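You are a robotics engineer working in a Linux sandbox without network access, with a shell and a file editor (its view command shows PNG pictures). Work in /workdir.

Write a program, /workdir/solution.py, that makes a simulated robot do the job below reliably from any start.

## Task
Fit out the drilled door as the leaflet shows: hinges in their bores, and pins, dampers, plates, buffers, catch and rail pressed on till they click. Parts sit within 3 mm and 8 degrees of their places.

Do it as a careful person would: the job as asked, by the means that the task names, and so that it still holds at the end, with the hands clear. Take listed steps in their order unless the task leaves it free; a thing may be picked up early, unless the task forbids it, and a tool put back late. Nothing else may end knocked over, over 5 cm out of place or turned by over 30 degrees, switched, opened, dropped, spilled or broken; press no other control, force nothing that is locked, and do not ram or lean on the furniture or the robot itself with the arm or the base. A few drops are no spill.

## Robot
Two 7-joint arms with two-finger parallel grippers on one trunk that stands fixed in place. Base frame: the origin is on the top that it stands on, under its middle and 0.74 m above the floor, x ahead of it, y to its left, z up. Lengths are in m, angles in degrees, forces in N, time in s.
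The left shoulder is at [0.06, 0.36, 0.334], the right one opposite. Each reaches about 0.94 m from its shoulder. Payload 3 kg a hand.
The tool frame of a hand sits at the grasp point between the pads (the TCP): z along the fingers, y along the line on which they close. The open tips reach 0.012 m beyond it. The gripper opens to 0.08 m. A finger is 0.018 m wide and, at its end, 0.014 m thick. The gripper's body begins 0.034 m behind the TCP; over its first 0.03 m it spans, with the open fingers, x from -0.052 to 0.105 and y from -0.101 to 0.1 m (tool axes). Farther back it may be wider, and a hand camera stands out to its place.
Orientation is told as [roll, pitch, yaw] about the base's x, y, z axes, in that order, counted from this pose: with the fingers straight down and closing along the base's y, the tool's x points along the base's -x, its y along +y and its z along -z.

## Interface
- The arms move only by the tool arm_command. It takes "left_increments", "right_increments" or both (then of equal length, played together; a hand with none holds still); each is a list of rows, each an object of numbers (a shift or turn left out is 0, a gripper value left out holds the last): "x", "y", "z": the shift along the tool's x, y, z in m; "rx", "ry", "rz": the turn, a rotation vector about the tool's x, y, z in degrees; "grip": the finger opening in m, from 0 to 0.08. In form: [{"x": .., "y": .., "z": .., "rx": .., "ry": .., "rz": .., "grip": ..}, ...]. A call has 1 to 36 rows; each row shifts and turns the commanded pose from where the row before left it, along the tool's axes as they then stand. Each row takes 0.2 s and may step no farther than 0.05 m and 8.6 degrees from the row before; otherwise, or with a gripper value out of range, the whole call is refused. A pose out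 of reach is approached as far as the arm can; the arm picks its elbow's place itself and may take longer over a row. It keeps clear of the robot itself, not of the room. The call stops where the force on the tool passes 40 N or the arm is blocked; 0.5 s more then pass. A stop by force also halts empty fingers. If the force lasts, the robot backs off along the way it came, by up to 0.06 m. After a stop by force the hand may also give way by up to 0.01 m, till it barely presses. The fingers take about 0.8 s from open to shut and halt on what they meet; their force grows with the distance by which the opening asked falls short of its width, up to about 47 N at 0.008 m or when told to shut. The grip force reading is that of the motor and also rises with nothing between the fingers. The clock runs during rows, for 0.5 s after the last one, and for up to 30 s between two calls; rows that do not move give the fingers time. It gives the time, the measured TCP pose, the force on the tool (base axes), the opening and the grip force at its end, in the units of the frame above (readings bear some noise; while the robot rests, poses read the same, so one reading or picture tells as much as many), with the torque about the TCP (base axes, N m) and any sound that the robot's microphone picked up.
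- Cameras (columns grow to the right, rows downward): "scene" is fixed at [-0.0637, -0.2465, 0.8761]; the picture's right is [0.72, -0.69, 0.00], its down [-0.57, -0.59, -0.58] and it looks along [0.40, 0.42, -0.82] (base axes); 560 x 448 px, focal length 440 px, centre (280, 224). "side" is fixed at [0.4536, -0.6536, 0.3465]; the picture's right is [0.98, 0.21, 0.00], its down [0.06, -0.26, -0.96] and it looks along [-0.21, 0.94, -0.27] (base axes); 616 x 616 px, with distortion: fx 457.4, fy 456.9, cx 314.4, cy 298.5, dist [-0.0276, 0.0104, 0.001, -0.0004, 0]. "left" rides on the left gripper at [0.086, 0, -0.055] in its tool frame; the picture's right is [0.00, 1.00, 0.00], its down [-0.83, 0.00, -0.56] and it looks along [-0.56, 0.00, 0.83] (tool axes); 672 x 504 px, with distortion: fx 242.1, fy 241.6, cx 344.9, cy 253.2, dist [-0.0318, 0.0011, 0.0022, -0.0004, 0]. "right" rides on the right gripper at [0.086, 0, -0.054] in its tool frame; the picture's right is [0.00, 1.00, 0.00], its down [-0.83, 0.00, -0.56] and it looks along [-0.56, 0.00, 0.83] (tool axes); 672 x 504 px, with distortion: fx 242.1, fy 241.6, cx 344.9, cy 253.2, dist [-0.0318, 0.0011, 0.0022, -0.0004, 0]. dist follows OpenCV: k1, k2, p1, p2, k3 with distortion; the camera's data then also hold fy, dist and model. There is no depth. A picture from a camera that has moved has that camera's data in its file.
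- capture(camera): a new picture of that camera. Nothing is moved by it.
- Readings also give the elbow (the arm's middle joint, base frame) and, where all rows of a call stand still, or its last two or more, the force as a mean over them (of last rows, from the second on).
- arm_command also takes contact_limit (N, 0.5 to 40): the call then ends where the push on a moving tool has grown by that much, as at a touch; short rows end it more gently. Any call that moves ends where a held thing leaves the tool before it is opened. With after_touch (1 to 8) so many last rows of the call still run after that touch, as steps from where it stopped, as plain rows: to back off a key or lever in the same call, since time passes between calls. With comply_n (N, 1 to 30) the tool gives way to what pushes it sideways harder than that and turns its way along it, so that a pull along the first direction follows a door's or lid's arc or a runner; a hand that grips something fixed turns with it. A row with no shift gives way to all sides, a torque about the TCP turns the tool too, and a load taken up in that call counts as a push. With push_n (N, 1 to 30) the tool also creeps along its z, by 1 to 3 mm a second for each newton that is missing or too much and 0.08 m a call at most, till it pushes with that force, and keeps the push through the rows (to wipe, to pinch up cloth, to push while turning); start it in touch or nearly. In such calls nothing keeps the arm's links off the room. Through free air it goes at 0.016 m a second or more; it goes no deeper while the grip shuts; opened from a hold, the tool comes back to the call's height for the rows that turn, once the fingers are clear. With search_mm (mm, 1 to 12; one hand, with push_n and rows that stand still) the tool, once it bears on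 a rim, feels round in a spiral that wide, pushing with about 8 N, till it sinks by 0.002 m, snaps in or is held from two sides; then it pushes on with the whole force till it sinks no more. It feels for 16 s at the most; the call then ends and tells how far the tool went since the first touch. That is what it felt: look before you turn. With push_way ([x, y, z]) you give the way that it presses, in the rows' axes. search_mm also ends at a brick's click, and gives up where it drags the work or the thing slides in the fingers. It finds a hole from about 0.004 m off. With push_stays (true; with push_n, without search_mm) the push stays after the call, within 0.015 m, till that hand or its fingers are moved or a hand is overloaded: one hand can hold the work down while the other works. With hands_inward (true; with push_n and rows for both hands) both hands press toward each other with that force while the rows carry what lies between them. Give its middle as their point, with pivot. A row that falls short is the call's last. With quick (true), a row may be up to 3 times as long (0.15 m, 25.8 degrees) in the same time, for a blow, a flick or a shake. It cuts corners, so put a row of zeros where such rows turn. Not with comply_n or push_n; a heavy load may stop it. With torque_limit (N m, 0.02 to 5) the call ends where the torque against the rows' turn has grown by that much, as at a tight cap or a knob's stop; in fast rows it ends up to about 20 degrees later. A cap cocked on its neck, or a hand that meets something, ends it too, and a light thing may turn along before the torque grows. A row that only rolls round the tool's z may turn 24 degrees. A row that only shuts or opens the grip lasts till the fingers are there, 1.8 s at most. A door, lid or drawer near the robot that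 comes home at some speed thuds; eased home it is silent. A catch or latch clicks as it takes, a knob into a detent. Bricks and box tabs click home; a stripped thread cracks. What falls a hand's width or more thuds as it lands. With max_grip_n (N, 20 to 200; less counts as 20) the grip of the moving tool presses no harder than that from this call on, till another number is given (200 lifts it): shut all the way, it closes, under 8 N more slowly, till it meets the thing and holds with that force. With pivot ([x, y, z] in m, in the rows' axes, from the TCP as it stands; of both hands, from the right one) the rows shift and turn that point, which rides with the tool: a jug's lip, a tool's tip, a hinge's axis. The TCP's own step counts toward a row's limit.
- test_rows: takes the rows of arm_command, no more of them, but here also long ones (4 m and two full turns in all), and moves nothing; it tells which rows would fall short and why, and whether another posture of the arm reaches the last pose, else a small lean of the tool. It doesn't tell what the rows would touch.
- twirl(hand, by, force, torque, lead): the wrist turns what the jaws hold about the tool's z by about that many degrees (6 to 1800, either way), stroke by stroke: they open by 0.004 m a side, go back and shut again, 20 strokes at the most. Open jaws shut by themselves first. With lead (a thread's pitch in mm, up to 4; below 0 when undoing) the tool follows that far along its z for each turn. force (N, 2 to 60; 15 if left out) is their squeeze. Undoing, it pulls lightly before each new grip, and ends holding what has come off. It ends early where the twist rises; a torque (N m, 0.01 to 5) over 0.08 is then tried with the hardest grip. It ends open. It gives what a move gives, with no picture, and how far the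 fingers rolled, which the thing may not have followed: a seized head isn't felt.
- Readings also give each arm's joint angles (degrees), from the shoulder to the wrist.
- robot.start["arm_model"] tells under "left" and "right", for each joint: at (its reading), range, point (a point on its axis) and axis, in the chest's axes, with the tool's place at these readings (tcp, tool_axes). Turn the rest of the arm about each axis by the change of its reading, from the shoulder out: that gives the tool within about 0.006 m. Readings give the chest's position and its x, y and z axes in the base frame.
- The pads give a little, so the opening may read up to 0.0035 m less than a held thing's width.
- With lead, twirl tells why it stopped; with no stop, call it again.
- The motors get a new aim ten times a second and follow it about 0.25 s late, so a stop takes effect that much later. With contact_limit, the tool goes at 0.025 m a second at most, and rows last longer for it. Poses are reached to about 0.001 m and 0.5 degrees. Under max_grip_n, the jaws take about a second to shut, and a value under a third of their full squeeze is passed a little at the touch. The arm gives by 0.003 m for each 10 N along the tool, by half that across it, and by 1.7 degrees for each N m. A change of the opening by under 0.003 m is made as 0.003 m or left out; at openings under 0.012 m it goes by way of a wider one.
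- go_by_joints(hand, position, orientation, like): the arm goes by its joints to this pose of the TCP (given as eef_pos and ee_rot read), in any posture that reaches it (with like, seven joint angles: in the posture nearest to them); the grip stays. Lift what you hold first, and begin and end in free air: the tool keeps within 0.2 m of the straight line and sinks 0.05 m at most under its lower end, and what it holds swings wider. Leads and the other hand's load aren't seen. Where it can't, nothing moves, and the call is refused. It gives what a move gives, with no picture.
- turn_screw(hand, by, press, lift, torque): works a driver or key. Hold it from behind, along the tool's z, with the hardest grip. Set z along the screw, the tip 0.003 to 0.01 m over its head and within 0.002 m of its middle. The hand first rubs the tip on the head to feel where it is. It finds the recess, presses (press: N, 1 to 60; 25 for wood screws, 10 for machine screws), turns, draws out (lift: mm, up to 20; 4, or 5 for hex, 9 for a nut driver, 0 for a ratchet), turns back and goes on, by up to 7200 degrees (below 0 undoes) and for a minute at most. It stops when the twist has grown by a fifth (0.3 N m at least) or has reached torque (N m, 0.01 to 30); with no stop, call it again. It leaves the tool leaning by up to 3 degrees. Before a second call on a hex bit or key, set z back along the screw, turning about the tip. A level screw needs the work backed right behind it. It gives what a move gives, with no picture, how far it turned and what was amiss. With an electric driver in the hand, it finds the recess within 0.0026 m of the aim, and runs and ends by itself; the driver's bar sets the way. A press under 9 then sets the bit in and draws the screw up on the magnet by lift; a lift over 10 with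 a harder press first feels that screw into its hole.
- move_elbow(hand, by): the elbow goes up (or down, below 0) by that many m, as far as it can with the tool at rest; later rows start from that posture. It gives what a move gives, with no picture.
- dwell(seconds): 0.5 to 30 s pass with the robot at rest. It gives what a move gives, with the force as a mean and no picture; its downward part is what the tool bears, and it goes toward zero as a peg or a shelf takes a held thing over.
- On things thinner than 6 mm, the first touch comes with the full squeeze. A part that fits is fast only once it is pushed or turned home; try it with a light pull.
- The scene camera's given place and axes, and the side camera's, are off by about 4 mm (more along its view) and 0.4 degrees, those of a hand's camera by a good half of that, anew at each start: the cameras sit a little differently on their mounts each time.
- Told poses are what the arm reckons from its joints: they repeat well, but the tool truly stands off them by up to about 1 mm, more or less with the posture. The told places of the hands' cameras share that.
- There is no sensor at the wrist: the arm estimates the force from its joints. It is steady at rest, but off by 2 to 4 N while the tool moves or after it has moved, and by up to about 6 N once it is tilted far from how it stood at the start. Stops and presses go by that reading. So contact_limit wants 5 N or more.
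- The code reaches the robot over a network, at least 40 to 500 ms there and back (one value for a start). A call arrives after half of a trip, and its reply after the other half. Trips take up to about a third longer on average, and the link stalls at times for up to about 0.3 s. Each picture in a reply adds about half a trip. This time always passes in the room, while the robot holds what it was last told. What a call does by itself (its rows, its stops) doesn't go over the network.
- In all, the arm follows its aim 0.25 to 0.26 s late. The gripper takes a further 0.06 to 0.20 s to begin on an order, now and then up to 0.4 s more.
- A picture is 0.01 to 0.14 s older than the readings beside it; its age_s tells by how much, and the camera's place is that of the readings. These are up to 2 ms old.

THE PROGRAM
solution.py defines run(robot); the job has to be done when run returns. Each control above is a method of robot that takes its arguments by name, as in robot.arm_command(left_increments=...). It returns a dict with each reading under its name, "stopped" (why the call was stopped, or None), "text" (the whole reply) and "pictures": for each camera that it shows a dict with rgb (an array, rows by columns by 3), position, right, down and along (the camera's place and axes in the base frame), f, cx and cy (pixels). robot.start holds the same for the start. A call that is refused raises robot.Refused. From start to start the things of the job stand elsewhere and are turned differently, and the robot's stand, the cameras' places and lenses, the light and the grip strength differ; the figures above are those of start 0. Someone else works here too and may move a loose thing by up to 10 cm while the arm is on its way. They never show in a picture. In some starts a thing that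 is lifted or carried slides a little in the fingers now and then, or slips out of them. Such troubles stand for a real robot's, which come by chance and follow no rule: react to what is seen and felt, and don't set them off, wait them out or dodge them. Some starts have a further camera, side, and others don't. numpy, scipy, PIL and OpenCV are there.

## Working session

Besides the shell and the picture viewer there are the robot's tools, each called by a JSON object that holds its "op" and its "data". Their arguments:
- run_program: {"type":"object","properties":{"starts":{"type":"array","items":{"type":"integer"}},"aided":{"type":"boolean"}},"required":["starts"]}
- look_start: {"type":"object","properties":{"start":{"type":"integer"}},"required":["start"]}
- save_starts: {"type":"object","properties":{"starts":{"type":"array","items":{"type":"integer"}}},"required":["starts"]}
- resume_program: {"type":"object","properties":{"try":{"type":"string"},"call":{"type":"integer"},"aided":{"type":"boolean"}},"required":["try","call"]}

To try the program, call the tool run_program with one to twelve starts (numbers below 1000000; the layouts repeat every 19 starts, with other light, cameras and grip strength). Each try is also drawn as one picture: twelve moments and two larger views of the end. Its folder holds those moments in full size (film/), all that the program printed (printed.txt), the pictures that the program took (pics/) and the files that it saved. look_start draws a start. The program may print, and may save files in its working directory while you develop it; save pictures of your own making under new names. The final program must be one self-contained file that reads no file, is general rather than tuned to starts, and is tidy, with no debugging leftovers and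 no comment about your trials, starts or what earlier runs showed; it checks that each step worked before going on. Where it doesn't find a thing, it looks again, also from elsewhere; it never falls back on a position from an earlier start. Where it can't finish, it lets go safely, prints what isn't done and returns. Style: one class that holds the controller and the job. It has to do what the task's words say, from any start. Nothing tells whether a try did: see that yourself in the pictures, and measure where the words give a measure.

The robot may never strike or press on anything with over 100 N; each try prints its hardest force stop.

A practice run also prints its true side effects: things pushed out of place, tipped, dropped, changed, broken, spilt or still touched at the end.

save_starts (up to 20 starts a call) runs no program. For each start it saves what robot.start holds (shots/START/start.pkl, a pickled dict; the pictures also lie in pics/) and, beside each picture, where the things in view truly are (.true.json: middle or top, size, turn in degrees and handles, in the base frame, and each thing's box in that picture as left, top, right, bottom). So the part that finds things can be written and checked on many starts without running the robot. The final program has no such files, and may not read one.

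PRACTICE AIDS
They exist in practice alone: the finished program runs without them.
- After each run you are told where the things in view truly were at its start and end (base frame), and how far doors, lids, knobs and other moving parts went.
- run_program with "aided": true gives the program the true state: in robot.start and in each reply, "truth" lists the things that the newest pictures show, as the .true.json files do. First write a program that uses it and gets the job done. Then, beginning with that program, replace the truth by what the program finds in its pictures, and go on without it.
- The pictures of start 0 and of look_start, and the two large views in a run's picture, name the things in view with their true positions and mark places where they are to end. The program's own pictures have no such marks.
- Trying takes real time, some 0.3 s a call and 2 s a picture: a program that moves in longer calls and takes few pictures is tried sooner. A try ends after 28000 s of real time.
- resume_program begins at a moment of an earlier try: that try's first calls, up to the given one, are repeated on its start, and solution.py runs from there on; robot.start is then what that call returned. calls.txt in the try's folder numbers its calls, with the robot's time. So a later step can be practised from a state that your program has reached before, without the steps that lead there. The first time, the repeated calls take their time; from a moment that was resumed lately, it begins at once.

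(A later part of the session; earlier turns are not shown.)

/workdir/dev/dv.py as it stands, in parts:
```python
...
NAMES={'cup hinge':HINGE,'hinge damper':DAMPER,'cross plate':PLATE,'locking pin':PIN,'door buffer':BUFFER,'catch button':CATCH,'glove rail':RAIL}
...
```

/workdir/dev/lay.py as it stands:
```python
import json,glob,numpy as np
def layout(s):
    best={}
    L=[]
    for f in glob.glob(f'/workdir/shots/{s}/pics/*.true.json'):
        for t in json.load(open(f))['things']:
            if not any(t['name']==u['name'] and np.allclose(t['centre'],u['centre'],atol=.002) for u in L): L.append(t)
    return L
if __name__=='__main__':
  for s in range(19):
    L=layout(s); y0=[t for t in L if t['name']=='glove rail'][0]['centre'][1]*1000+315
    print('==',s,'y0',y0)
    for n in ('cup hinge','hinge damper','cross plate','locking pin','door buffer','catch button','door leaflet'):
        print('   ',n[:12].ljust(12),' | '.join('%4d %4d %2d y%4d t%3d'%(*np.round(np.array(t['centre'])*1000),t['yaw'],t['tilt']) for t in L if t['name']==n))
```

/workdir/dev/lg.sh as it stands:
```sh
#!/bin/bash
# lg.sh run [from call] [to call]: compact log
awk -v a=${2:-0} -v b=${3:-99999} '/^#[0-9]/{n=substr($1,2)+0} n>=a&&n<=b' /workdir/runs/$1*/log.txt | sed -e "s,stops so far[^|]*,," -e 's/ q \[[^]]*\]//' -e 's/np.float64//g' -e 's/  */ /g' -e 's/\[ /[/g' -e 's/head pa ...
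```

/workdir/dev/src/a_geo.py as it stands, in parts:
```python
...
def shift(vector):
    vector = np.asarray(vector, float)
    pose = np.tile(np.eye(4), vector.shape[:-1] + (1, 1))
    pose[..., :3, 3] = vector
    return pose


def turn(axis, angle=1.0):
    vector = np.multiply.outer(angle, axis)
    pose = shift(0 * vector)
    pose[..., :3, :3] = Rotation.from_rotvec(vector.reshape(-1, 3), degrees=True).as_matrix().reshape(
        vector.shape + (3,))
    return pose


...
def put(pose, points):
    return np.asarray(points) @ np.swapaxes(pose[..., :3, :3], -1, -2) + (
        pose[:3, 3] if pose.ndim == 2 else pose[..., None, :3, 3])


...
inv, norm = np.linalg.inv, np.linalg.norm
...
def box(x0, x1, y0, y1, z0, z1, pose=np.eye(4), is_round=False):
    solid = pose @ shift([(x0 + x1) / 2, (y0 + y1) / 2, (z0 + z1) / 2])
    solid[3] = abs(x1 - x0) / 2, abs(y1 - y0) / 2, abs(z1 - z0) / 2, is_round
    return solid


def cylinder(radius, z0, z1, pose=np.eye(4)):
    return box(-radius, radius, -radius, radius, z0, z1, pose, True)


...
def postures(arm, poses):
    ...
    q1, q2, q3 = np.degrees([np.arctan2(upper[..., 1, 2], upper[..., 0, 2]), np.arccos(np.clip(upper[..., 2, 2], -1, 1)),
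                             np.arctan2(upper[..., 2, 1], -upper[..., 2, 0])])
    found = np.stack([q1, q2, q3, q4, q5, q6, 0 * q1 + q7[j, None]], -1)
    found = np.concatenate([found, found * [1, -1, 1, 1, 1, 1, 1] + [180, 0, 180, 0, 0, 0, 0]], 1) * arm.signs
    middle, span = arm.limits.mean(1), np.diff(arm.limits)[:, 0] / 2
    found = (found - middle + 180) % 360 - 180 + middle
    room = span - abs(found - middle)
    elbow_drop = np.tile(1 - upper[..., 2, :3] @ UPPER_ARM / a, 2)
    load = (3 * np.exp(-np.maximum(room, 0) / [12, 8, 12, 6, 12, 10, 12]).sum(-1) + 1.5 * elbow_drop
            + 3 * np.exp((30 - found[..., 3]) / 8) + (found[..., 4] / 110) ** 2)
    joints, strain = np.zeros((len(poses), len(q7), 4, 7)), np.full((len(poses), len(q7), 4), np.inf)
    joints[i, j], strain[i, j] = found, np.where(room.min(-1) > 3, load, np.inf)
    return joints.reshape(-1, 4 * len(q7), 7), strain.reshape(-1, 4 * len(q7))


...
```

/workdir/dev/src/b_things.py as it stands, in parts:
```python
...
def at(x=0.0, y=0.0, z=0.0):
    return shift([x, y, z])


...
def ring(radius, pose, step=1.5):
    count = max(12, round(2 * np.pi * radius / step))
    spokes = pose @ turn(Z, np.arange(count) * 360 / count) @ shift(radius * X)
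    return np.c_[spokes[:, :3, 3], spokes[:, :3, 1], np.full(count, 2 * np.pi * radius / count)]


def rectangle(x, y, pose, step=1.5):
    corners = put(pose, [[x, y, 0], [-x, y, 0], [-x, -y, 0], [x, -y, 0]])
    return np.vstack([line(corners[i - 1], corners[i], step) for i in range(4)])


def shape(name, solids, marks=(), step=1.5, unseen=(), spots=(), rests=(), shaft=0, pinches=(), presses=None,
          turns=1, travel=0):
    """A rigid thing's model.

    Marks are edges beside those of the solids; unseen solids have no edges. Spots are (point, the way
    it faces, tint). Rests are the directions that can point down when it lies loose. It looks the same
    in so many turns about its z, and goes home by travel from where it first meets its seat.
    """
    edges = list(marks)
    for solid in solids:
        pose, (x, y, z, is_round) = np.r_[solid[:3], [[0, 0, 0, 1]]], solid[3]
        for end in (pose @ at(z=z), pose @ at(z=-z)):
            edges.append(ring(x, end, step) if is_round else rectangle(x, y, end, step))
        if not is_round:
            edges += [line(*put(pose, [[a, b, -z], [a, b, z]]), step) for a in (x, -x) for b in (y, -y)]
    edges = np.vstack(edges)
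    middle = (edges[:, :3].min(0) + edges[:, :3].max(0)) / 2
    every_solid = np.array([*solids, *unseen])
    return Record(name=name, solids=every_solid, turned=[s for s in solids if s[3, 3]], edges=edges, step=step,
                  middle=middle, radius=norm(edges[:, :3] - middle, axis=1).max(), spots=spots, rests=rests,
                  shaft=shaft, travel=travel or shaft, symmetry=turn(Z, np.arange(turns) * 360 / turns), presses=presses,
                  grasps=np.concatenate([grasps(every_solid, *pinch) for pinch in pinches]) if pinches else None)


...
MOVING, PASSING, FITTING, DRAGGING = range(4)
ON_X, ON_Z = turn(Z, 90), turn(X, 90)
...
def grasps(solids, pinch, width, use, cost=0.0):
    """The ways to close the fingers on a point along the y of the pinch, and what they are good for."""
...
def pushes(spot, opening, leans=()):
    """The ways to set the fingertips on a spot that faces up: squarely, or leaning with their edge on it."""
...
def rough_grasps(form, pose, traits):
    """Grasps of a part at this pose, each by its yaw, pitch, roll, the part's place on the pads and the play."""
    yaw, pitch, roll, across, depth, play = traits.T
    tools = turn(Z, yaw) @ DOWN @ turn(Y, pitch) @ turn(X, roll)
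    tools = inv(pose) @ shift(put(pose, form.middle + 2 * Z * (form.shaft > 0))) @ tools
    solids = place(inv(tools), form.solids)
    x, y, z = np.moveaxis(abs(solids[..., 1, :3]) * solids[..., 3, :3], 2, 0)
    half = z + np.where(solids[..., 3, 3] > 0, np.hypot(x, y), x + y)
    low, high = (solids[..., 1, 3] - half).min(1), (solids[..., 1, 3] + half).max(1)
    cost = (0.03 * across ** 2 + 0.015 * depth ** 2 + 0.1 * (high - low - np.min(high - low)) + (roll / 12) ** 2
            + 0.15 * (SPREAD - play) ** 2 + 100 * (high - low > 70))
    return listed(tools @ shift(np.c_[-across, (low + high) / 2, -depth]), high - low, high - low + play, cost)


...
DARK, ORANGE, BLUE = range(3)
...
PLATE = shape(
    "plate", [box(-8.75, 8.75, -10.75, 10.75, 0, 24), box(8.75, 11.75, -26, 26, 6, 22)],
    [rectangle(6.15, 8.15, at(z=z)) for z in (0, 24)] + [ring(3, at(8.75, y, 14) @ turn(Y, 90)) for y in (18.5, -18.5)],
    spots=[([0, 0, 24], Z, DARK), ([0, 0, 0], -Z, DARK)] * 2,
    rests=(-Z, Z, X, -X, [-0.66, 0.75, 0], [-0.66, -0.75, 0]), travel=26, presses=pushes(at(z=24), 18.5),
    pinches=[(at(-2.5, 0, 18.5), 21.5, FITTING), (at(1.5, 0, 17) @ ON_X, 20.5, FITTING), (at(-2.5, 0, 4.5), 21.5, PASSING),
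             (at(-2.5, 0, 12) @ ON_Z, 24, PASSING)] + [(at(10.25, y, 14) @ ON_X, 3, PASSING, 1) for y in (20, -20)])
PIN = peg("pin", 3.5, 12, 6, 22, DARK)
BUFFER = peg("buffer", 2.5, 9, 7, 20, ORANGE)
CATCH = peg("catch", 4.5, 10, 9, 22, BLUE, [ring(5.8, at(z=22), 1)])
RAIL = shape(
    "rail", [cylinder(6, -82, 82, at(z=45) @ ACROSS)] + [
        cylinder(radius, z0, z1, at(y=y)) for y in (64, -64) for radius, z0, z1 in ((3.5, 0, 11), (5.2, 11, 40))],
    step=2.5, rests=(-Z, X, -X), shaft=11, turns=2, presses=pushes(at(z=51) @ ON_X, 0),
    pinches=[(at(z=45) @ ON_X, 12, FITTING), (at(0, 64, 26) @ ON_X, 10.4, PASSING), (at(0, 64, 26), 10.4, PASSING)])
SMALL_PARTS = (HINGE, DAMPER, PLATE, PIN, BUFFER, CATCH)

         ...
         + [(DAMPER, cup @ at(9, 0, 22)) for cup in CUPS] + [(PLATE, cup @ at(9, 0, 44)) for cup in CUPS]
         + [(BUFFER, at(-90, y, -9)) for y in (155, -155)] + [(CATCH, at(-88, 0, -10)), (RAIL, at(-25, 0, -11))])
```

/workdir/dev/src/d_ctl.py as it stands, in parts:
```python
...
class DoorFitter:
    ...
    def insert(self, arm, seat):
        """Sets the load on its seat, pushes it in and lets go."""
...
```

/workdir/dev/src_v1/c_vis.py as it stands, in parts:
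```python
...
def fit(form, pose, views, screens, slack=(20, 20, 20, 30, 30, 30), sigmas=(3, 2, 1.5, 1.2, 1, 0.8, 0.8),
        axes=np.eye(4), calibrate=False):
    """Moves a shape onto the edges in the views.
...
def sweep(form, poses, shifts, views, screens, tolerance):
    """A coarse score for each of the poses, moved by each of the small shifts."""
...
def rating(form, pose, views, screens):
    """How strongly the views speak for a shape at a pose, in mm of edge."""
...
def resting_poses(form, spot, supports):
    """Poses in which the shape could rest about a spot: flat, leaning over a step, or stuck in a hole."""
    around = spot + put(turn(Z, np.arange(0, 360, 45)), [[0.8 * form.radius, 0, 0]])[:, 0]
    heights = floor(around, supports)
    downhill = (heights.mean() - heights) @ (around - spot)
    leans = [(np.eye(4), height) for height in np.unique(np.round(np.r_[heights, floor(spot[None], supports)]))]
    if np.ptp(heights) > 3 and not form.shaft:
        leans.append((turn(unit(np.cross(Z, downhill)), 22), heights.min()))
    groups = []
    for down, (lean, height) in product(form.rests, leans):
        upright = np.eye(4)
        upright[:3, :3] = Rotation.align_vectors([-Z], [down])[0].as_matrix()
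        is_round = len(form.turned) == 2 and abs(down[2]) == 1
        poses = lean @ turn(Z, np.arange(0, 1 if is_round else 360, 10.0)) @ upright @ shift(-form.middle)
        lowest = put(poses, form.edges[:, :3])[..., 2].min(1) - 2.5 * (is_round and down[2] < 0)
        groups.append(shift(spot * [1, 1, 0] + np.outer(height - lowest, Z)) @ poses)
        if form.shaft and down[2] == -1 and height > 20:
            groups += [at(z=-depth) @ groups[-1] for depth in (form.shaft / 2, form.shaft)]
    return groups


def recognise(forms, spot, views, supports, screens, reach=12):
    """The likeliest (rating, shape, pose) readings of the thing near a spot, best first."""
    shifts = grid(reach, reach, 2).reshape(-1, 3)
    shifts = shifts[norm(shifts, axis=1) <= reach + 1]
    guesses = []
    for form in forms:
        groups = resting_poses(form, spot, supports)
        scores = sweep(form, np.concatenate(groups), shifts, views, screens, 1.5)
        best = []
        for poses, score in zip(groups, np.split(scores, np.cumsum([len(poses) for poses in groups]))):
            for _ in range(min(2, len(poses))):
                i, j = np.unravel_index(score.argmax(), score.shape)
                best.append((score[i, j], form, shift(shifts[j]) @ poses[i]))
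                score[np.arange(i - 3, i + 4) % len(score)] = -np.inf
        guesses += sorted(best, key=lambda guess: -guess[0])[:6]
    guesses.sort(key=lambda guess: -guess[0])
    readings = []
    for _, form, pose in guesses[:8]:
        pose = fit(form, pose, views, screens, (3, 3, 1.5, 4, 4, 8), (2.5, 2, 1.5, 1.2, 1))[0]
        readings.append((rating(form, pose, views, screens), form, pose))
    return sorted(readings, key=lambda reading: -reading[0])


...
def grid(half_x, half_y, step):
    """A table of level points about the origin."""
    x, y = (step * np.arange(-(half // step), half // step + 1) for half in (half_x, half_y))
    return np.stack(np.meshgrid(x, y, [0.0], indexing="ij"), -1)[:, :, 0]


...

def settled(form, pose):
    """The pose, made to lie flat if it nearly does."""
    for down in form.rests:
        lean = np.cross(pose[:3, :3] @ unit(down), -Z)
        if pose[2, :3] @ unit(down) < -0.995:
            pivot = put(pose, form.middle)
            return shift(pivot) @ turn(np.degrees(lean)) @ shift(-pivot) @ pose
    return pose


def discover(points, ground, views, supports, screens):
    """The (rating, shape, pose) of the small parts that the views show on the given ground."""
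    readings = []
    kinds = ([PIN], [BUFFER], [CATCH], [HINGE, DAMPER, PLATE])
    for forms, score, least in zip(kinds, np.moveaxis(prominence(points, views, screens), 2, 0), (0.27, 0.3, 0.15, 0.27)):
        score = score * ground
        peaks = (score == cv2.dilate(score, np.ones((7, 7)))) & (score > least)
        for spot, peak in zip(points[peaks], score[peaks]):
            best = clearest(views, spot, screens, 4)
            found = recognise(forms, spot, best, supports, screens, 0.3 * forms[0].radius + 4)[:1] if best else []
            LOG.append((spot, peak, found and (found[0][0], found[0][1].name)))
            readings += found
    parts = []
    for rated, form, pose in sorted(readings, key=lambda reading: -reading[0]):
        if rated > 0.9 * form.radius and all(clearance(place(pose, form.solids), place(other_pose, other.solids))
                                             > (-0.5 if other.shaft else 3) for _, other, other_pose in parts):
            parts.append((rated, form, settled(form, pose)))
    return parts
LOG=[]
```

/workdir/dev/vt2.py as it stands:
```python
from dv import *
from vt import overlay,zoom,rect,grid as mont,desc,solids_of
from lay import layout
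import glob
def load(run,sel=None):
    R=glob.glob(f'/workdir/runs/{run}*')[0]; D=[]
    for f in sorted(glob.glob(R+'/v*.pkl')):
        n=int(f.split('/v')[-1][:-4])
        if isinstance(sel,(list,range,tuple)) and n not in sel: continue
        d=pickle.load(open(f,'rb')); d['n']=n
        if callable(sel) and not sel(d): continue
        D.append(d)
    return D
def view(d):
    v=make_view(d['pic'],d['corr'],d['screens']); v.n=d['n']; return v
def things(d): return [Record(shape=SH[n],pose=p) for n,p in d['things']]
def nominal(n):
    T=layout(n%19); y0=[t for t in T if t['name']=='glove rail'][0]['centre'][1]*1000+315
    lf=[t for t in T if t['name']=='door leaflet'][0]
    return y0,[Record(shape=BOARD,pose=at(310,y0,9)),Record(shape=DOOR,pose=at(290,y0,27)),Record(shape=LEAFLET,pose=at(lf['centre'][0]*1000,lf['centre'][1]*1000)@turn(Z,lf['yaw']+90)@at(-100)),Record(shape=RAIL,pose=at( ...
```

```bash
cd /workdir; W=200 dev/lg.sh 014_start4 446 485 | grep -v -E "CHECK|view|J err" | cut -c1-170 | head -50; python3 dev/rf.py 2>&1 | tail -30 | cut -c1-170
```

```text
 TRUTH pin [371. 125. 53.] yaw 65.0 tilt 3 mine-true [0.6 -1. 1.9] my tilt 2 yaw -195
#449 t996 R [0.2 -1.5 9.1] x1 -> [367. 121.7 60.3] [0.9 2.1 -120. ] F [-1.4 -0.6 2.4] gap 10.7 
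#450 t999 R [-0.7 -0.2 18.9] x10 {cl: 8} -> [368.1 121.6 51.3] [0.9 2.1 -120. ] F [-0.4 -0.3 0.1] gap 10.4 row 8 (right hand): TOUCH
 height 7.96 of 12
#451 t1001 R [0 0 0] x8 {'push_n': 26, 'push_way': [-0.04, -0.02, 1.0]} -> [368.8 123.2 48.3] [1. 2.9 -120. ] F [-4.3 -7.4 27.7] gap 10.7 
#452 t1004 R [0 0 0] x8 {'push_n': 26, 'push_way': [-0.05, -0.02, 1.0]} -> [368.9 123.3 48.2] [1. 2.8 -120. ] F [-4.6 -7.8 28.3] gap 10.7 
 pushed 4.92 [2. 1.9] 0
#453 t1005 R [0 0 0] x1 [18.2] -> [369. 123.1 48.3] [1. 2.9 -120. ] F [-1.1 0.3 -0.9] gap 17.8 
#454 t1007 R [0. 0. -35.] x3 -> [366.3 121.2 70.8] [1.1 2.4 -120. ] F [-1.2 0.3 -1.8] gap 17.8 
 refit door [-0.1 0. 0. ] [-0. 0. -0.] 598.11 823.06
 TRUTH pin [372. 127. 32.] yaw 67.0 tilt 5 mine-true [-1.2 -1.7 -3. ] my tilt 0 yaw -90
 SEATED pin False
#456 t1009 R [0 0 0] x1 [0.0] -> [366.3 121.1 70.5] [1.1 2.4 -120. ] F [-1.4 0.3 -1.8] gap 0.0 
#457 t1010 R [-2.7 1.9 -5.5] x1 -> [366.3 117.7 76.1] [-0.2 -1.1 -119.9] F [0.1 1.3 -0.8] gap 0.0 
 refit door [0.1 -0.2 -0. ] [-0. 0. 0.] 751.47 925.39
#459 t1012 R [0.2 0.4 11.2] x1 -> [366.4 116.7 65.4] [0.4 -1. -119.4] F [-1. 0.1 1.2] gap 0.0 
#460 t1013 R [0.8 -0.3 0.5] x1 -> [367. 117.8 65. ] [-0.1 -1.1 -119.9] F [-1.2 0. 1.5] gap 0.0 
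#461 t1015 R [-0.1 -0.2 20.1] x11 {cl: 7} -> [366.8 118.2 56.1] [-0.1 -1.1 -119.9] F [-1.2 -1. 1.7] gap 0.0 row 7 (right hand): TOUCH
#462 t1017 R [0 0 0] x8 {'push_n': 18, 'push_way': [0.02, 0.0, 1.0]} -> [367.6 118.3 55.9] [-0.1 -0.7 -119.8] F [-4.2 -4.8 17.2] gap 0.0 
#463 t1020 R [0 0 0] x8 {'push_n': 30, 'push_way': [0.01, 0.0, 1.0]} -> [367.9 118.7 55.5] [0. -0.5 -119.9] F [-5.7 -10.8 31.7] gap 0.0 
#464 t1022 R [0.1 0. 8. ] x9 -> [367.9 119.2 55.6] [0. -0.2 -120. ] F [-4.3 -2.3 7. ] gap 0.0 | row 6 (right hand): the force on the tool passed its limit at 43 N (the re
#465 t1023 R [-0.1 -0. -30. ] x2 -> [367.5 118.3 84.6] [0. -0.2 -120. ] F [-1.9 1.3 -0.3] gap 0.0 
 PRESSED pin 4.7 0 False
 SETBACK the pin does not click
#466 t1024 R [0 0 0] x1 [0.0] -> [367.4 118.6 84.5] [0. -0.3 -119.9] F [-1.9 1.2 -0.2] gap 0.0 
#467 t1026 R [-1.2 -2.4 8.6] x3 -> [365.5 119.5 76. ] [0.2 -1.2 -134.8] F [-2.1 0.8 -0.2] gap 0.0 
 refit door [0.4 0.4 -0.1] [-0. 0. 0.1] 828.86 963.44
#469 t1028 R [-0.2 -0.3 11.2] x1 -> [364.5 118.9 65.4] [0.1 -0.7 -134.6] F [-1.7 0.7 0.2] gap 0.0 
#470 t1029 R [0.7 0.1 0.6] x1 -> [365.5 119.9 64.9] [-0.1 -1.1 -134.9] F [-2.4 1.1 0.2] gap 0.0 
#471 t1030 R [-0.7 0.1 0.1] x1 -> [364.9 118.8 64.4] [-0.1 -1.1 -134.9] F [-1.1 1.1 0.7] gap 0.0 
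#472 t1032 R [0.9 -0.3 19.6] x10 {cl: 7} -> [365.4 119.4 55.8] [-0.1 -1.1 -134.9] F [-0.5 -0.3 1.5] gap 0.0 | row 7 (right hand): TOUCH
#473 t1035 R [0 0 0] x8 {'push_n': 18, 'push_way': [0.02, 0.0, 1.0]} -> [365.8 119.9 55.5] [-0.1 -0.7 -134.9] F [-2.2 -4.8 16.3] gap 0.0 
#474 t1037 R [0 0 0] x8 {'push_n': 30, 'push_way': [0.01, 0.0, 1.0]} -> [366.2 120.1 55.1] [-0.1 -0.5 -134.9] F [-5.7 -10.5 30. ] gap 0.0 
#475 t1039 R [0.1 0. 8. ] x9 -> [366.4 120.4 55.2] [-0.1 -0.2 -135. ] F [-0.9 -0.9 2.9] gap 0.0 | row 6 (right hand): the force on the tool passed its limit at 43 N (the 
#476 t1040 R [-0.1 -0.1 -30. ] x2 -> [366.2 119.5 84.1] [-0.1 -0.3 -134.9] F [-1.5 0.8 -0.7] gap 0.0 
 PRESSED pin 4.42 0 False
 SETBACK the pin does not click
#477 t1042 R [0 0 0] x1 [0.0] -> [366.1 120. 85. ] [-0.1 -0.3 -134.9] F [-1.5 1.1 -0.2] gap 0.0 
#478 t1042 R [-1.2 -0.3 9.2] x1 -> [365.2 119.5 75.6] [0.1 -0.7 -134.9] F [-1.6 0.5 -0.9] gap 0.0 
 refit door [0. 0.5 -0. ] [-0. 0. 0.] 835.15 963.17
#480 t1044 R [0.3 -0.4 10.9] x1 -> [365.2 119.8 64.1] [-0.1 -1.4 -134.4] F [-0.4 1.2 -0.3] gap 0.0 
#481 t1046 R [0.4 -0.2 19.4] x10 {cl: 7} -> [365.2 119.7 55.2] [-0.1 -1.3 -134.9] F [-2.4 0.1 0.1] gap 0.0 | row 7 (right hand): TOUCH
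#482 t1049 R [0 0 0] x8 {'push_n': 18, 'push_way': [0.02, 0.0, 1.0]} -> [365.9 120.7 55. ] [0. -0.9 -135. ] F [-3.7 -5. 17.5] gap 0.0 
#483 t1051 R [0 0 0] x8 {'push_n': 30, 'push_way': [0.02, -0.0, 1.0]} -> [365.5 120.5 51.4] [-0.1 -0.8 -135. ] F [-7.6 -9.3 29. ] gap 0.0 heard: snap | 
#484 t1053 R [-0.4 -0.1 -30. ] x3 -> [364.6 120. 68.5] [0.1 -1.1 -135. ] F [-2.2 -0.7 0. ] gap 0.0 
 PRESSED pin 0.67 1 False
#485 t1054 R [-0.9 0.1 -46.5] x4 -> [365.1 120.1 115. ] [0. -1.1 -135. ] F [-0.1 0. -0.2] gap 0.0 
hand-trunk hand-base hand-upper hand-fore lower-trunk wrist-base upper-trunk
2006 accepted: min [ 21.9   4.2  -5.5   0.9  12.   27.3 -17.8] p1 [ 47.8  21.5  29.    3.7  34.2  53.6 106.1] p5 [ 84.7  46.3  84.3  14.   83.3  83.2 154.9]
009_start11 L [107.  43. 200.  32. 126.  80. 153.] from [-44 -30  -1 141  -1  69   0] to [ 56  28  23 113   0  59 -37]
009_start11 L [138.  50. 200.  38. 115. 151. 173.] from [ 57  20  22 124  15  47  30] to [  53   14   23  121   -3   54 -145]
009_start11 L [131.  28. 200.  46. 125. 139. 163.] from [ 57  20  22 124  15  47  30] to [ 58  16  20 122  16  53  29]
009_start11 L [191.  55. 200.  16. 168. 135. 140.] from [ 57  20  22 124  15  47  30] to [ 75  18  -1 110   6  58  77]
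009_start3/ R [200.  55.  98.  26. 200.  28. 200.] from [-80  30  97 156 -50  40  35] to [-109   34  100  171  -58   51   59]
012_start11 R [200. 200. 163.  27. 200. 144. 200.] from [-55 -17 101 148  33  33 -36] to [-71  20  99 152  48  50 -85]
014_start11 L [200.  89.  76.  24. 186. 102.  53.] from [124   3 -78 149  12  43 -40] to [ 127   40 -104  165   45   55   53]
014_start11 L [157. 200. 171.  55. 191. 162. 200.] from [-37  15  96 146  69  11  71] to [-15   2  68 153  32  21 -61]
014_start11 R [ 36. 130.  94.  82. 151.  52. 200.] from [-66  15 100 146 -24  39 -89] to [ -40   33   93  166  -66   36 -175]
014_start11 R [ 38. 128.  94.  84. 137.  48. 200.] from [ -47   24   93  134  -31   52 -155] to [ -41   25   96  167  -59   30 -181]
014_start11 L [200. 198. 172.  65. 200. 139. 186.] from [  38    3  -60  155 -129  -12  -24] to [ 40   1 -42 152 -96  -2  -5]
014_start11 L [200. 177. 172.  72. 200. 121. 183.] from [  38    3  -60  155 -129  -12  -24] to [ 34   0 -43 156 -89   6  -6]
014_start4/ L [200. 175. 161.  27. 200. 199. 200.] from [-35   4  78 146  -9  53 -12] to [-69  18  95 151 -23  48 -69]
014_start4/ L [200. 189. 173.  29. 200. 192. 200.] from [-35   4  78 146  -9  53 -12] to [ -78   14   95  151  -26   47 -109]
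014_start4/ R [ 43. 101.  87.  58. 163.  46. 200.] from [-24  34  74 130 -46  50  22] to [-54  31 100 167 -62  36  29]
014_start4/ R [ 99. 103.  62.  47. 168.  41. 200.] from [-24  34  74 130 -46  50  22] to [-57  30 102 168 -60  34 -49]
014_start4/ R [ 53. 103.  89.  50. 172.  47. 200.] from [-24  34  74 130 -46  50  22] to [-56  31  99 167 -61  35  41]
014_start4/ R [200.  18.  -2.  45. 142.  77. 200.] from [-81  16 116 162 123 -13  20] to [-83  13 112 169 143 -20  35]
015_start17 L [200.  44.  -1.  64. 200. 116. 155.] from [ -59  -41   67  158 -118   -5 -179] to [ -57  -22   71  165 -147   -3 -181]
015_start17 L [200.  44. -12.  63. 200.  96. 174.] from [ -59  -41   67  158 -118   -5 -179] to [ -54  -20   64  168 -144   -3 -175]
015_start17 L [200.  34.  -6.  63. 200.  80. 183.] from [  15  -23  -71  167  100   13 -173] to [  18  -22  -68  168  139   -4 -175]
```

```bash
cd /workdir; grep -h REFUSED runs/015*/log.txt | sed 's/.*position//' | cut -c1-200 | sort -u; ls runs/014_start4 | grep -v -E '^(v|ck|d)[0-9]' ; grep -il "someone\|moved by" runs/*/*.txt | head
```

```text
': [0.233, 0.53, 0.103], 'orientation': [-5.36, -24.272, 16.465], 'like': [18.31, -22.317, -67.946, 168.411, 138.633, -3.848, -175.0]}
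': [0.306, 0.336, 0.107], 'orientation': [0.43, -24.192, 29.181], 'like': [-54.045, -19.732, 63.546, 167.637, -144.351, -3.29, -175.0]}
': [0.323, 0.33, 0.112], 'orientation': [7.27, -26.482, 13.586], 'like': [-56.733, -22.234, 70.688, 165.147, -147.126, -3.067, -181.0]}
calls.txt
film
film.png
log.txt
pics
printed.txt
solution.py
```

```bash
cd /workdir/dev; cat > mv.py <<'E'
from vt2 import *
for run in sys.argv[1:]:
    n=int(run.split('start')[1]); L=layout(n%19); seen=[]
    P0=[(t['name'],np.array(t['centre'])*1000) for t in L]
    for f in sorted(glob.glob(f'/workdir/runs/{run}/v*.pkl')):
        d=pickle.load(open(f,'rb'))
        for t in d['truth'] or ():
            c=np.array(t['centre'])*1000
            if t['name']=='chopstick' or c[2]>48 or any(a==t['name'] and norm(c-p)<6 for a,p in P0+seen) or norm(c-d['T'][:3,3])<40: continue
            seen.append((t['name'],c))
            door=dict(d['things']).get('door')
            if door is not None and any(norm(put(door@p,f_.middle)-c)<7 for f_,p in SEATS): continue
            print(run,f[-8:-4],d['tag'][-30:],t['name'],c,t['tilt'])
E
python3 mv.py 009_start3 009_start11 012_start11 012_start16 014_start11 014_start4 2>&1 | cut -c1-130 | head -40; ls ../runs; grep -c . ../runs/014_start11/calls.txt; head -5 ../runs/014_start11/calls.txt | cut -c1-200
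```

```text
009_start3 v001 _main/_run_code/find_workplace drilled door [ 290. -105.   18.] 0
009_start3 v002 _main/_run_code/find_workplace green kit board [ 310. -105.   13.] 0
009_start3 v019 survey_table/survey spoon [ 120. -869.    3.] 0
009_start11 v001 _main/_run_code/find_workplace drilled door [290. 195.  18.] 0
009_start11 v015 survey_table/survey spoon [ 120. -569.    3.] 0
009_start11 v032 inspect/close_views cup hinge [405. 513.  17.] 110
012_start11 v001 main/find_workplace drilled door [290. 195.  18.] 0
012_start11 v015 main/survey_table/survey spoon [ 120. -569.    3.] 0
012_start16 v001 main/find_workplace drilled door [290.  95.  18.] 0
012_start16 v001 main/find_workplace green kit board [310.  95.  13.] 0
012_start16 v017 main/survey_table/survey spoon [ 120. -669.    3.] 0
012_start16 v044 fetch/inspect/close_views locking pin [317.  94.  33.] 90
012_start16 v079 fetch/inspect/close_views locking pin [314.  96.  38.] 0
014_start11 v001 main/persist/find_workplace drilled door [290. 195.  18.] 0
014_start11 v015 persist/survey_table/survey spoon [ 120. -569.    3.] 0
014_start11 v047 fetch/inspect/close_views locking pin [316. 195.  38.] 0
014_start11 v057 fetch/inspect/close_views locking pin [312. 194.  33.] 90
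014_start11 v107 look_round/survey hinge damper [279. 163.  38.] 0
014_start11 v145 fetch/inspect/close_views door buffer [318. 195.  34.] 90
014_start11 v170 look_round/survey door buffer [238.  40.  37.] 122
014_start11 v184 press/sight_door door buffer [202.  47.  34.] 90
014_start11 v192 press/sight_door door buffer [203.  53.  34.] 90
014_start4 v001 main/persist/find_workplace drilled door [290.  45.  18.] 0
014_start4 v091 fetch/inspect/close_views locking pin [319.  42.  33.] 90
014_start4 v109 fetch/inspect/close_views locking pin [316.  48.  33.] 90
014_start4 v130 look_round/survey locking pin [ 131. -242.    6.] 90
014_start4 v188 fetch/inspect/close_views door buffer [326.  40.  34.] 90
014_start4 v201 fetch/inspect/close_views door buffer [314.  47.  34.] 90
014_start4 v208 fetch/inspect/close_views door buffer [317. -61.  37.] 0
002_start0
003_start0
004_start0
005_start2
006_start4
007_start4
008_start0
009_start11
009_start17
009_start3
010_start4
011_start4
012_start11
012_start16
013_start11
014_start11
014_start4
015_start0
015_start17
1153
1 1.2 s arm_command
2 3.9 s go_by_joints
3 6.5 s go_by_joints
4 8.0 s go_by_joints
5 9.5 s go_by_joints
```

```bash
cd /workdir; for R in 014_start11 014_start4 012_start16; do grep "refit door" runs/$R/log.txt | awk '{r=$(NF-1)/($NF+1e-9); printf "%.2f/%d ", r,$NF}' | tr ' ' '\n' | sort | head -7 | tr '\n' ' '; echo; done; cd dev; python3 - <<'E'
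from vt2 import *
import collections
C=collections.defaultdict(list)
for n in range(19):
    for t in layout(n):
        if t['name'] in NAMES and t['tilt'] not in (0,90,180): C[t['name']].append((n,t['tilt']))
for k,v in C.items(): print(k,v)
print([(t['name'],t['size']) for t in layout(0) if t['name'] in('catch button','glove rail','door buffer')])
E
cat pt.py ht.py | head -70; cat fake.py | head -60
```

```text
0.00/0 0.60/607 0.62/878 0.64/142 0.64/537 0.64/598 0.65/538 
0.44/611 0.57/545 0.61/973 0.63/703 0.66/355 0.67/6939 0.69/4845 
0.69/5739 0.72/1070 0.77/6168 0.79/1054 0.82/860 0.85/735 0.86/789 
cup hinge [(0, 92), (6, 92), (9, 19), (12, 19), (14, 92), (16, 92)]
hinge damper [(0, 23), (13, 24), (14, 20), (15, 31), (18, 24)]
cross plate [(6, 19)]
[('door buffer', [0.014, 0.014, 0.02]), ('door buffer', [0.014, 0.014, 0.02]), ('catch button', [0.018, 0.018, 0.022]), ('glove rail', [0.164, 0.012, 0.051])]
"""offline planner test on true layouts"""
from vt2 import *
from fake import Fake
def truepose(t,rng):
    f=NAMES[t['name']]; c=np.array(t['centre'])*1000
    if t['tilt']<5: T=turn(Z,t['yaw']+90)
    elif t['tilt']>170: T=turn(X,180)
    elif f.shaft: T=turn(Z,t['yaw'])@turn(Y,90)
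    elif t['tilt']>80:
        down={'hinge':[1,0,.035],'damper':[Y,X,-Y][rng.integers(3)] if c[2]%9>1.5 and c[2]%9<2.5 else X,'plate':X}[f.name]
        T=np.eye(4); T[:3,:3]=Rotation.align_vectors([-Z],[down])[0].as_matrix(); T=turn(Z,t['yaw'])@T
    else: T=turn(X,t['tilt']*(-1 if c[1]>400 else 1))@turn(Z,t['yaw']+90)
    return shift(c)@T@shift(-f.middle+1.25*Z*(f.shaft>0))
def setup(n):
    fk=Fake(n); c=Dev(Spy(fk)); c.save=False; fk.c.arms=c.arms; fk.arm={a.name:a for a in c.arms}; c.log=lambda *a,**k:0
    y0,W=nominal(n); c.board,c.door,c.leaflet=W[:3]; c.add_part(RAIL,W[3].pose,0); rng=np.random.default_rng(n)
    for t in layout(n):
        if t['name'] in NAMES and t['name']!='glove rail': c.add_part(NAMES[t['name']],truepose(t,rng),50)
    c.unknown=ceiling(88)
    return c
if __name__=='__main__':
  for n in map(int,sys.argv[1:]):
    c=setup(n); print('==',n)
    for st in [c.seats]:
        for seat in st:
            L=[p for p in c.parts if p.shape is seat.shape and not p.seat]
            if not L: continue
            p=L[0]; t0=time.time(); out=[]; c.log=lambda *a,**k:out.append(a)
            try: pl=c.plan(p,seat); r='%s %s %.1f tilt %.0f w%.1f'%(pl.arm.name,'MPFD'[pl.use],pl.cost,tilt(p.pose@pl.grasp['pose']),pl.grasp['width'])
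            except Setback as e: r=str(e)
            print('%-7s %s t%3.0f  %-32s %.0fs '%(p.shape.name,centre(p).round(),180-tilt(p.pose),r,time.time()-t0),' '.join('%s%s%.0f'%x for x in out[0][2]),flush=True)
            p.seat=seat; seat.part=p; p.pose=c.target(seat)
"""hard picks: yaw sweep"""
from pt import *
CASES=[(2,PIN,(206,-287)),(3,PIN,(207,-381)),(4,PIN,(136,-248)),(10,PIN,(177,-173)),(17,PIN,(206,-178)),(18,PIN,(187,-175)),(17,PIN,(131,-189)),(16,CATCH,(127,-249)),(15,DAMPER,(149,449))]
for k in map(int,sys.argv[1:]):
    n,f,xy=CASES[k]
    c=setup(n); p=min([p for p in c.parts if p.shape is f],key=lambda p:norm(centre(p)[:2]-xy)); 
    c.parts=[q for q in c.parts if q is p or q.shape is not f]
    seat=[s for s in c.seats if s.shape is f][0]; base=p.pose; m=centre(p); res=[]; t0=time.time()
    for yaw in range(0,180,45) if f is not CATCH else [0]:
        p.pose=shift(m)@turn(Z,yaw)@shift(-m)@base
        try: pl=c.plan(p,seat); T=p.pose@pl.grasp['pose']; res.append('%s%s%.0f/t%.0f/o%.0f'%(pl.arm.name[0],'MPFD'[pl.use],pl.cost,tilt(T),pl.grasp['opening']-pl.grasp['width'])+(str(pl.pull[:2].round()) if pl.use==3 else ''))
        except Setback: res.append('--')
    print(n,f.name,m.round(),'yaw0 %.0f'%np.degrees(np.arctan2(base[1,2],base[0,2])),' '.join(res),'%.0fs'%(time.time()-t0),flush=True)
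"""kinematic stand-in for dry runs"""
from devkit import *
from d_ctl import *
class Fake:
    class Refused(Exception): pass
    def __init__(s,n):
        s.start=pickle.load(open(f'/workdir/shots/{n}/start.pkl','rb')); s.start['truth']=json.load(open(f'/workdir/shots/{n}/pics/000_scene.true.json'))['things']
        s.r=dict(s.start); s.r['text']=''; s.c=DoorFitter(s); s.arm={a.name:a for a in s.c.arms}
    def set(s,h,q):
        T=arm_frames(s.arm[h],q)[-1]; s.r[h+'_joint angles']=list(q); s.r[h+'_eef_pos']=list(T[:3,3]/1000); s.r[h+'_ee_rot']=list(Rotation.from_matrix((T@DOWN)[:3,:3]).as_euler('xyz',degrees=True)); s.c.note(s.r); return dict(s.r)
    def go_by_joints(s,hand,position,orientation,like): return s.set(hand,np.array(like))
    def arm_command(s,**kw):
        h='left' if 'left_increments' in kw else 'right'; a=s.arm[h]; T=a.pose
        for w in kw[h+'_increments']:
            T=T@shift([w.get(k,0)*1000 for k in 'xyz'])@turn([w.get('r'+k,0) for k in 'xyz'])
            if 'grip' in w: s.r[h+'_finger_gap']=w['grip']
        return s.set(h,best_postures(a,T[None],a.joints,.1)[0][0])
    def capture(s,camera):
        p=dict(s.start['pictures'][camera]); C=s.arm[camera].pose@CAMERA; p.update(position=C[:3,3]/1000,right=C[:3,0],down=C[:3,1],along=C[:3,2]); return dict(pictures={camera:p})
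```

```bash
cd /workdir/dev; cp -r src src_014; cat > ed.py <<'E'
def edit(name,*pairs):
    p='/workdir/dev/src/'+name; s=open(p).read()
    for a,b in zip(pairs[::2],pairs[1::2]):
        assert s.count(a)==1,(s.count(a),a)
        s=s.replace(a,b)
    open(p,'w').write(s)
def func(name,fname,text,indent=4):
    """replace (or delete, with text='') a whole def"""
    import re
    p='/workdir/dev/src/'+name; s=open(p).read(); pad=' '*indent
    m=re.search(r'^%sdef %s\(.*?(?=^\n+(?: {0,%d}\S)|\Z)'%(pad,fname,indent),s,re.S|re.M); assert m,fname
    s=s[:m.start()]+text.lstrip('\n')+s[m.end():]
    open(p,'w').write(s)
E
python3 - <<'E'
from ed import *
edit('a_geo.py',
'''    load = (3 * np.exp(-np.maximum(room, 0) / [12, 8, 12, 6, 12, 10, 12]).sum(-1) + 1.5 * elbow_drop
            + 3 * np.exp((30 - found[..., 3]) / 8) + (found[..., 4] / 110) ** 2)
''','''    load = (3 * np.exp(-np.maximum(room, 0) / [12, 8, 12, 6, 12, 10, 12]).sum(-1) + 1.5 * elbow_drop
            + 3 * np.exp((30 - found[..., 3]) / 8) + 1.5 * np.exp((found[..., 3] - 166) / 3)
            + (found[..., 4] / 110) ** 2 + (found[..., 2] / 95) ** 4)
    for refused in arm.refused:
        load += 4 * np.exp(-(norm((found - refused)[..., :6], axis=-1) / 25) ** 2)
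''')
edit('b_things.py',
'''                  shaft=shaft, travel=travel or shaft, symmetry=turn(Z, np.arange(turns) * 360 / turns), presses=presses,
''','''                  shaft=shaft, travel=travel or shaft, symmetry=turn(Z, np.arange(turns) * 360 / turns),
                  flip=shift(middle) @ turn(X, 180) @ shift(-middle), presses=presses,
''',
'''box(8.75, 11.75, -26, 26, 6, 22)],
    [rectangle(6.15, 8.15, at(z=z)) for z in (0, 24)] + [ring(3, at(8.75, y, 14) @ turn(Y, 90)) for y in (18.5, -18.5)],
    spots=[([0, 0, 24], Z, DARK), ([0, 0, 0], -Z, DARK)] * 2,
''','''box(8.75, 11.75, -26, 26, 4, 20)],
    [rectangle(6.15, 8.15, at(z=z)) for z in (0, 24)] + [ring(4, at(8.6, y, 12) @ turn(Y, 90)) for y in (18.7, -18.7)],
    spots=[([0, 0, 24], Z, DARK), ([0, 0, 0], -Z, DARK)] * 2,
''','at(10.25, y, 14)','at(10.25, y, 12)',
'''PIN = peg("pin", 3.5, 12, 6, 22, DARK)
BUFFER = peg("buffer", 2.5, 9, 7, 20, ORANGE)
CATCH = peg("catch", 4.5, 10, 9, 22, BLUE, [ring(5.8, at(z=22), 1)])
''','''PIN = peg("pin", (3.6, 6, 4.9), (12, 20.8, 22), DARK)
BUFFER = peg("buffer", (2.25, 7, 5.5), (9, 18.3, 20), ORANGE, [0.85, 0, 0.53])
CATCH = peg("catch", (4.4, 9, 5.6), (12, 19.9, 21.6), BLUE)
''',
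'''    step=2.5, rests=(-Z, X, -X), shaft=11, turns=2, presses=pushes(at(z=51) @ ON_X, 0),
    pinches=[(at(z=45) @ ON_X, 12, FITTING), (at(0, 64, 26) @ ON_X, 10.4, PASSING), (at(0, 64, 26), 10.4, PASSING)])
''','''    step=2.5, rests=(X,), shaft=11, turns=2, presses=pushes(at(z=51) @ ON_X, 0),
    pinches=[(at(z=45) @ ON_X, 12, FITTING), (at(0, 64, 26) @ ON_X, 10.4, PASSING), (at(0, 64, 26), 10.4, PASSING),
             (at(0, 35, 45) @ ON_Z, 12, PASSING)])
''','(CATCH, at(-88, 0, -10))','(CATCH, at(-88, 0, -12))')
func('b_things.py','peg','''
def peg(name, radii, heights, tint, *rests):
    """A shaft with a head on it, by the radii and the upper ends of the shaft, the head and its crown."""
    (thin, wide, crown), (shaft, rim, length) = radii, heights
    return shape(name, [cylinder(thin, 1.2, shaft), cylinder(wide, shaft, rim)],
                 [ring(thin - 1.3, at(), 1), ring(crown, at(z=length), 1)], step=1.0,
                 unseen=[cylinder(thin - 1.3, 0, 1.2), cylinder(crown, rim, length)], rests=(-Z, Z, X, *rests),
                 shaft=shaft, turns=24, spots=[([0, 0, z], 0 * Z, tint) for z in (4, shaft, shaft + 3)],
                 pinches=[(at(z=rim - 2.4), 2 * wide, FITTING), (at(z=shaft - 5), 2 * thin, PASSING),
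                          (at(z=shaft - 6.3), 2 * thin, PASSING, 0.4)],
                 presses=pushes(at(z=length), 0, (1, 6, 12, 20, 27)))
''',0)
edit('b_things.py','''    tools = inv(pose) @ shift(put(pose, form.middle + 2 * Z * (form.shaft > 0))) @ tools''','''    tools = inv(pose) @ shift(put(pose, form.middle + 3 * Z * (form.shaft > 0))) @ tools''')
edit('c_vis.py',
'''.min(1) - 2.5 * (is_round and down[2] < 0)''','.min(1)',
'''def settled(form, pose):
    """The pose, made to lie flat if it nearly does."""
''','''def settled(form, pose, up=Z):
    """The pose, made to lie flat if it nearly does. A plate's ends look alike: its top is taken to point up."""
    if form is PLATE and pose[:3, 2] @ up < 0:
        pose = pose @ form.flip
''','''            LOG.append((spot, peak, found and (found[0][0], found[0][1].name)))
''','','LOG=[]\n' if open('src/c_vis.py').read().endswith('\n') else 'LOG=[]','')
func('c_vis.py','recognise','''
def recognise(forms, spot, views, supports, screens, reach=12, coarse=1, hints=()):
    """The likeliest (rating, shape, pose) readings of the thing near a spot, best first."""
    shifts = grid(reach, reach, 2 * coarse).reshape(-1, 3)
    shifts = shifts[norm(shifts, axis=1) <= reach + coarse]
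    guesses = []
    for form in forms:
        groups = resting_poses(form, spot, supports)
        scores = sweep(form, np.concatenate(groups), shifts, views, screens, 1.5 * coarse)
        best = []
        for poses, score in zip(groups, np.split(scores, np.cumsum([len(poses) for poses in groups]))):
            for _ in range(min(2, len(poses))):
                i, j = np.unravel_index(score.argmax(), score.shape)
                best.append((score[i, j], form, shift(shifts[j]) @ poses[i]))
                score[np.arange(i - 3, i + 4) % len(score)] = -np.inf
        guesses += sorted(best, key=lambda guess: -guess[0])[:6]
    guesses.sort(key=lambda guess: -guess[0])
    readings = []
    for form, pose in [guess[1:] for guess in guesses[:8 // coarse]] + list(hints):
        pose = fit(form, pose, views, screens, (3 * coarse, 3 * coarse, 1.5, 4, 4, 8),
                   (5,) * (coarse - 1) + (2.5, 2, 1.5, 1.2, 1))[0]
        readings.append((rating(form, pose, views, screens), form, pose))
    return sorted(readings, key=lambda reading: -reading[0])
''',0)
E
python3 - <<'E'
import sys; sys.path.insert(0,'/workdir/dev/src')
from b_things import *
for f in SMALL_PARTS+(RAIL,): print(f.name,f.middle,round(f.radius,1),len(f.edges),np.bincount(f.grasps['use']))
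E
```

```text
hinge [8.31957458e-03 0.00000000e+00 3.50000000e+01] 42.7 756 [  0 212 376]
damper [-6.5  0.  11. ] 21.3 396 [  0 894 576]
plate [ 1.5  0.  12. ] 28.9 470 [  0 514 404]
pin [ 0.  0. 11.] 12.0 167 [  0  52 288]
buffer [ 0.  0. 10.] 11.4 163 [  0  40 288]
catch [ 6.83317605e-03 -8.88178420e-16  1.08000000e+01] 12.8 224 [  0  40 288]
rail [ 0.0655572   0.         25.48356569] 85.9 130 [  0 379  86]
```

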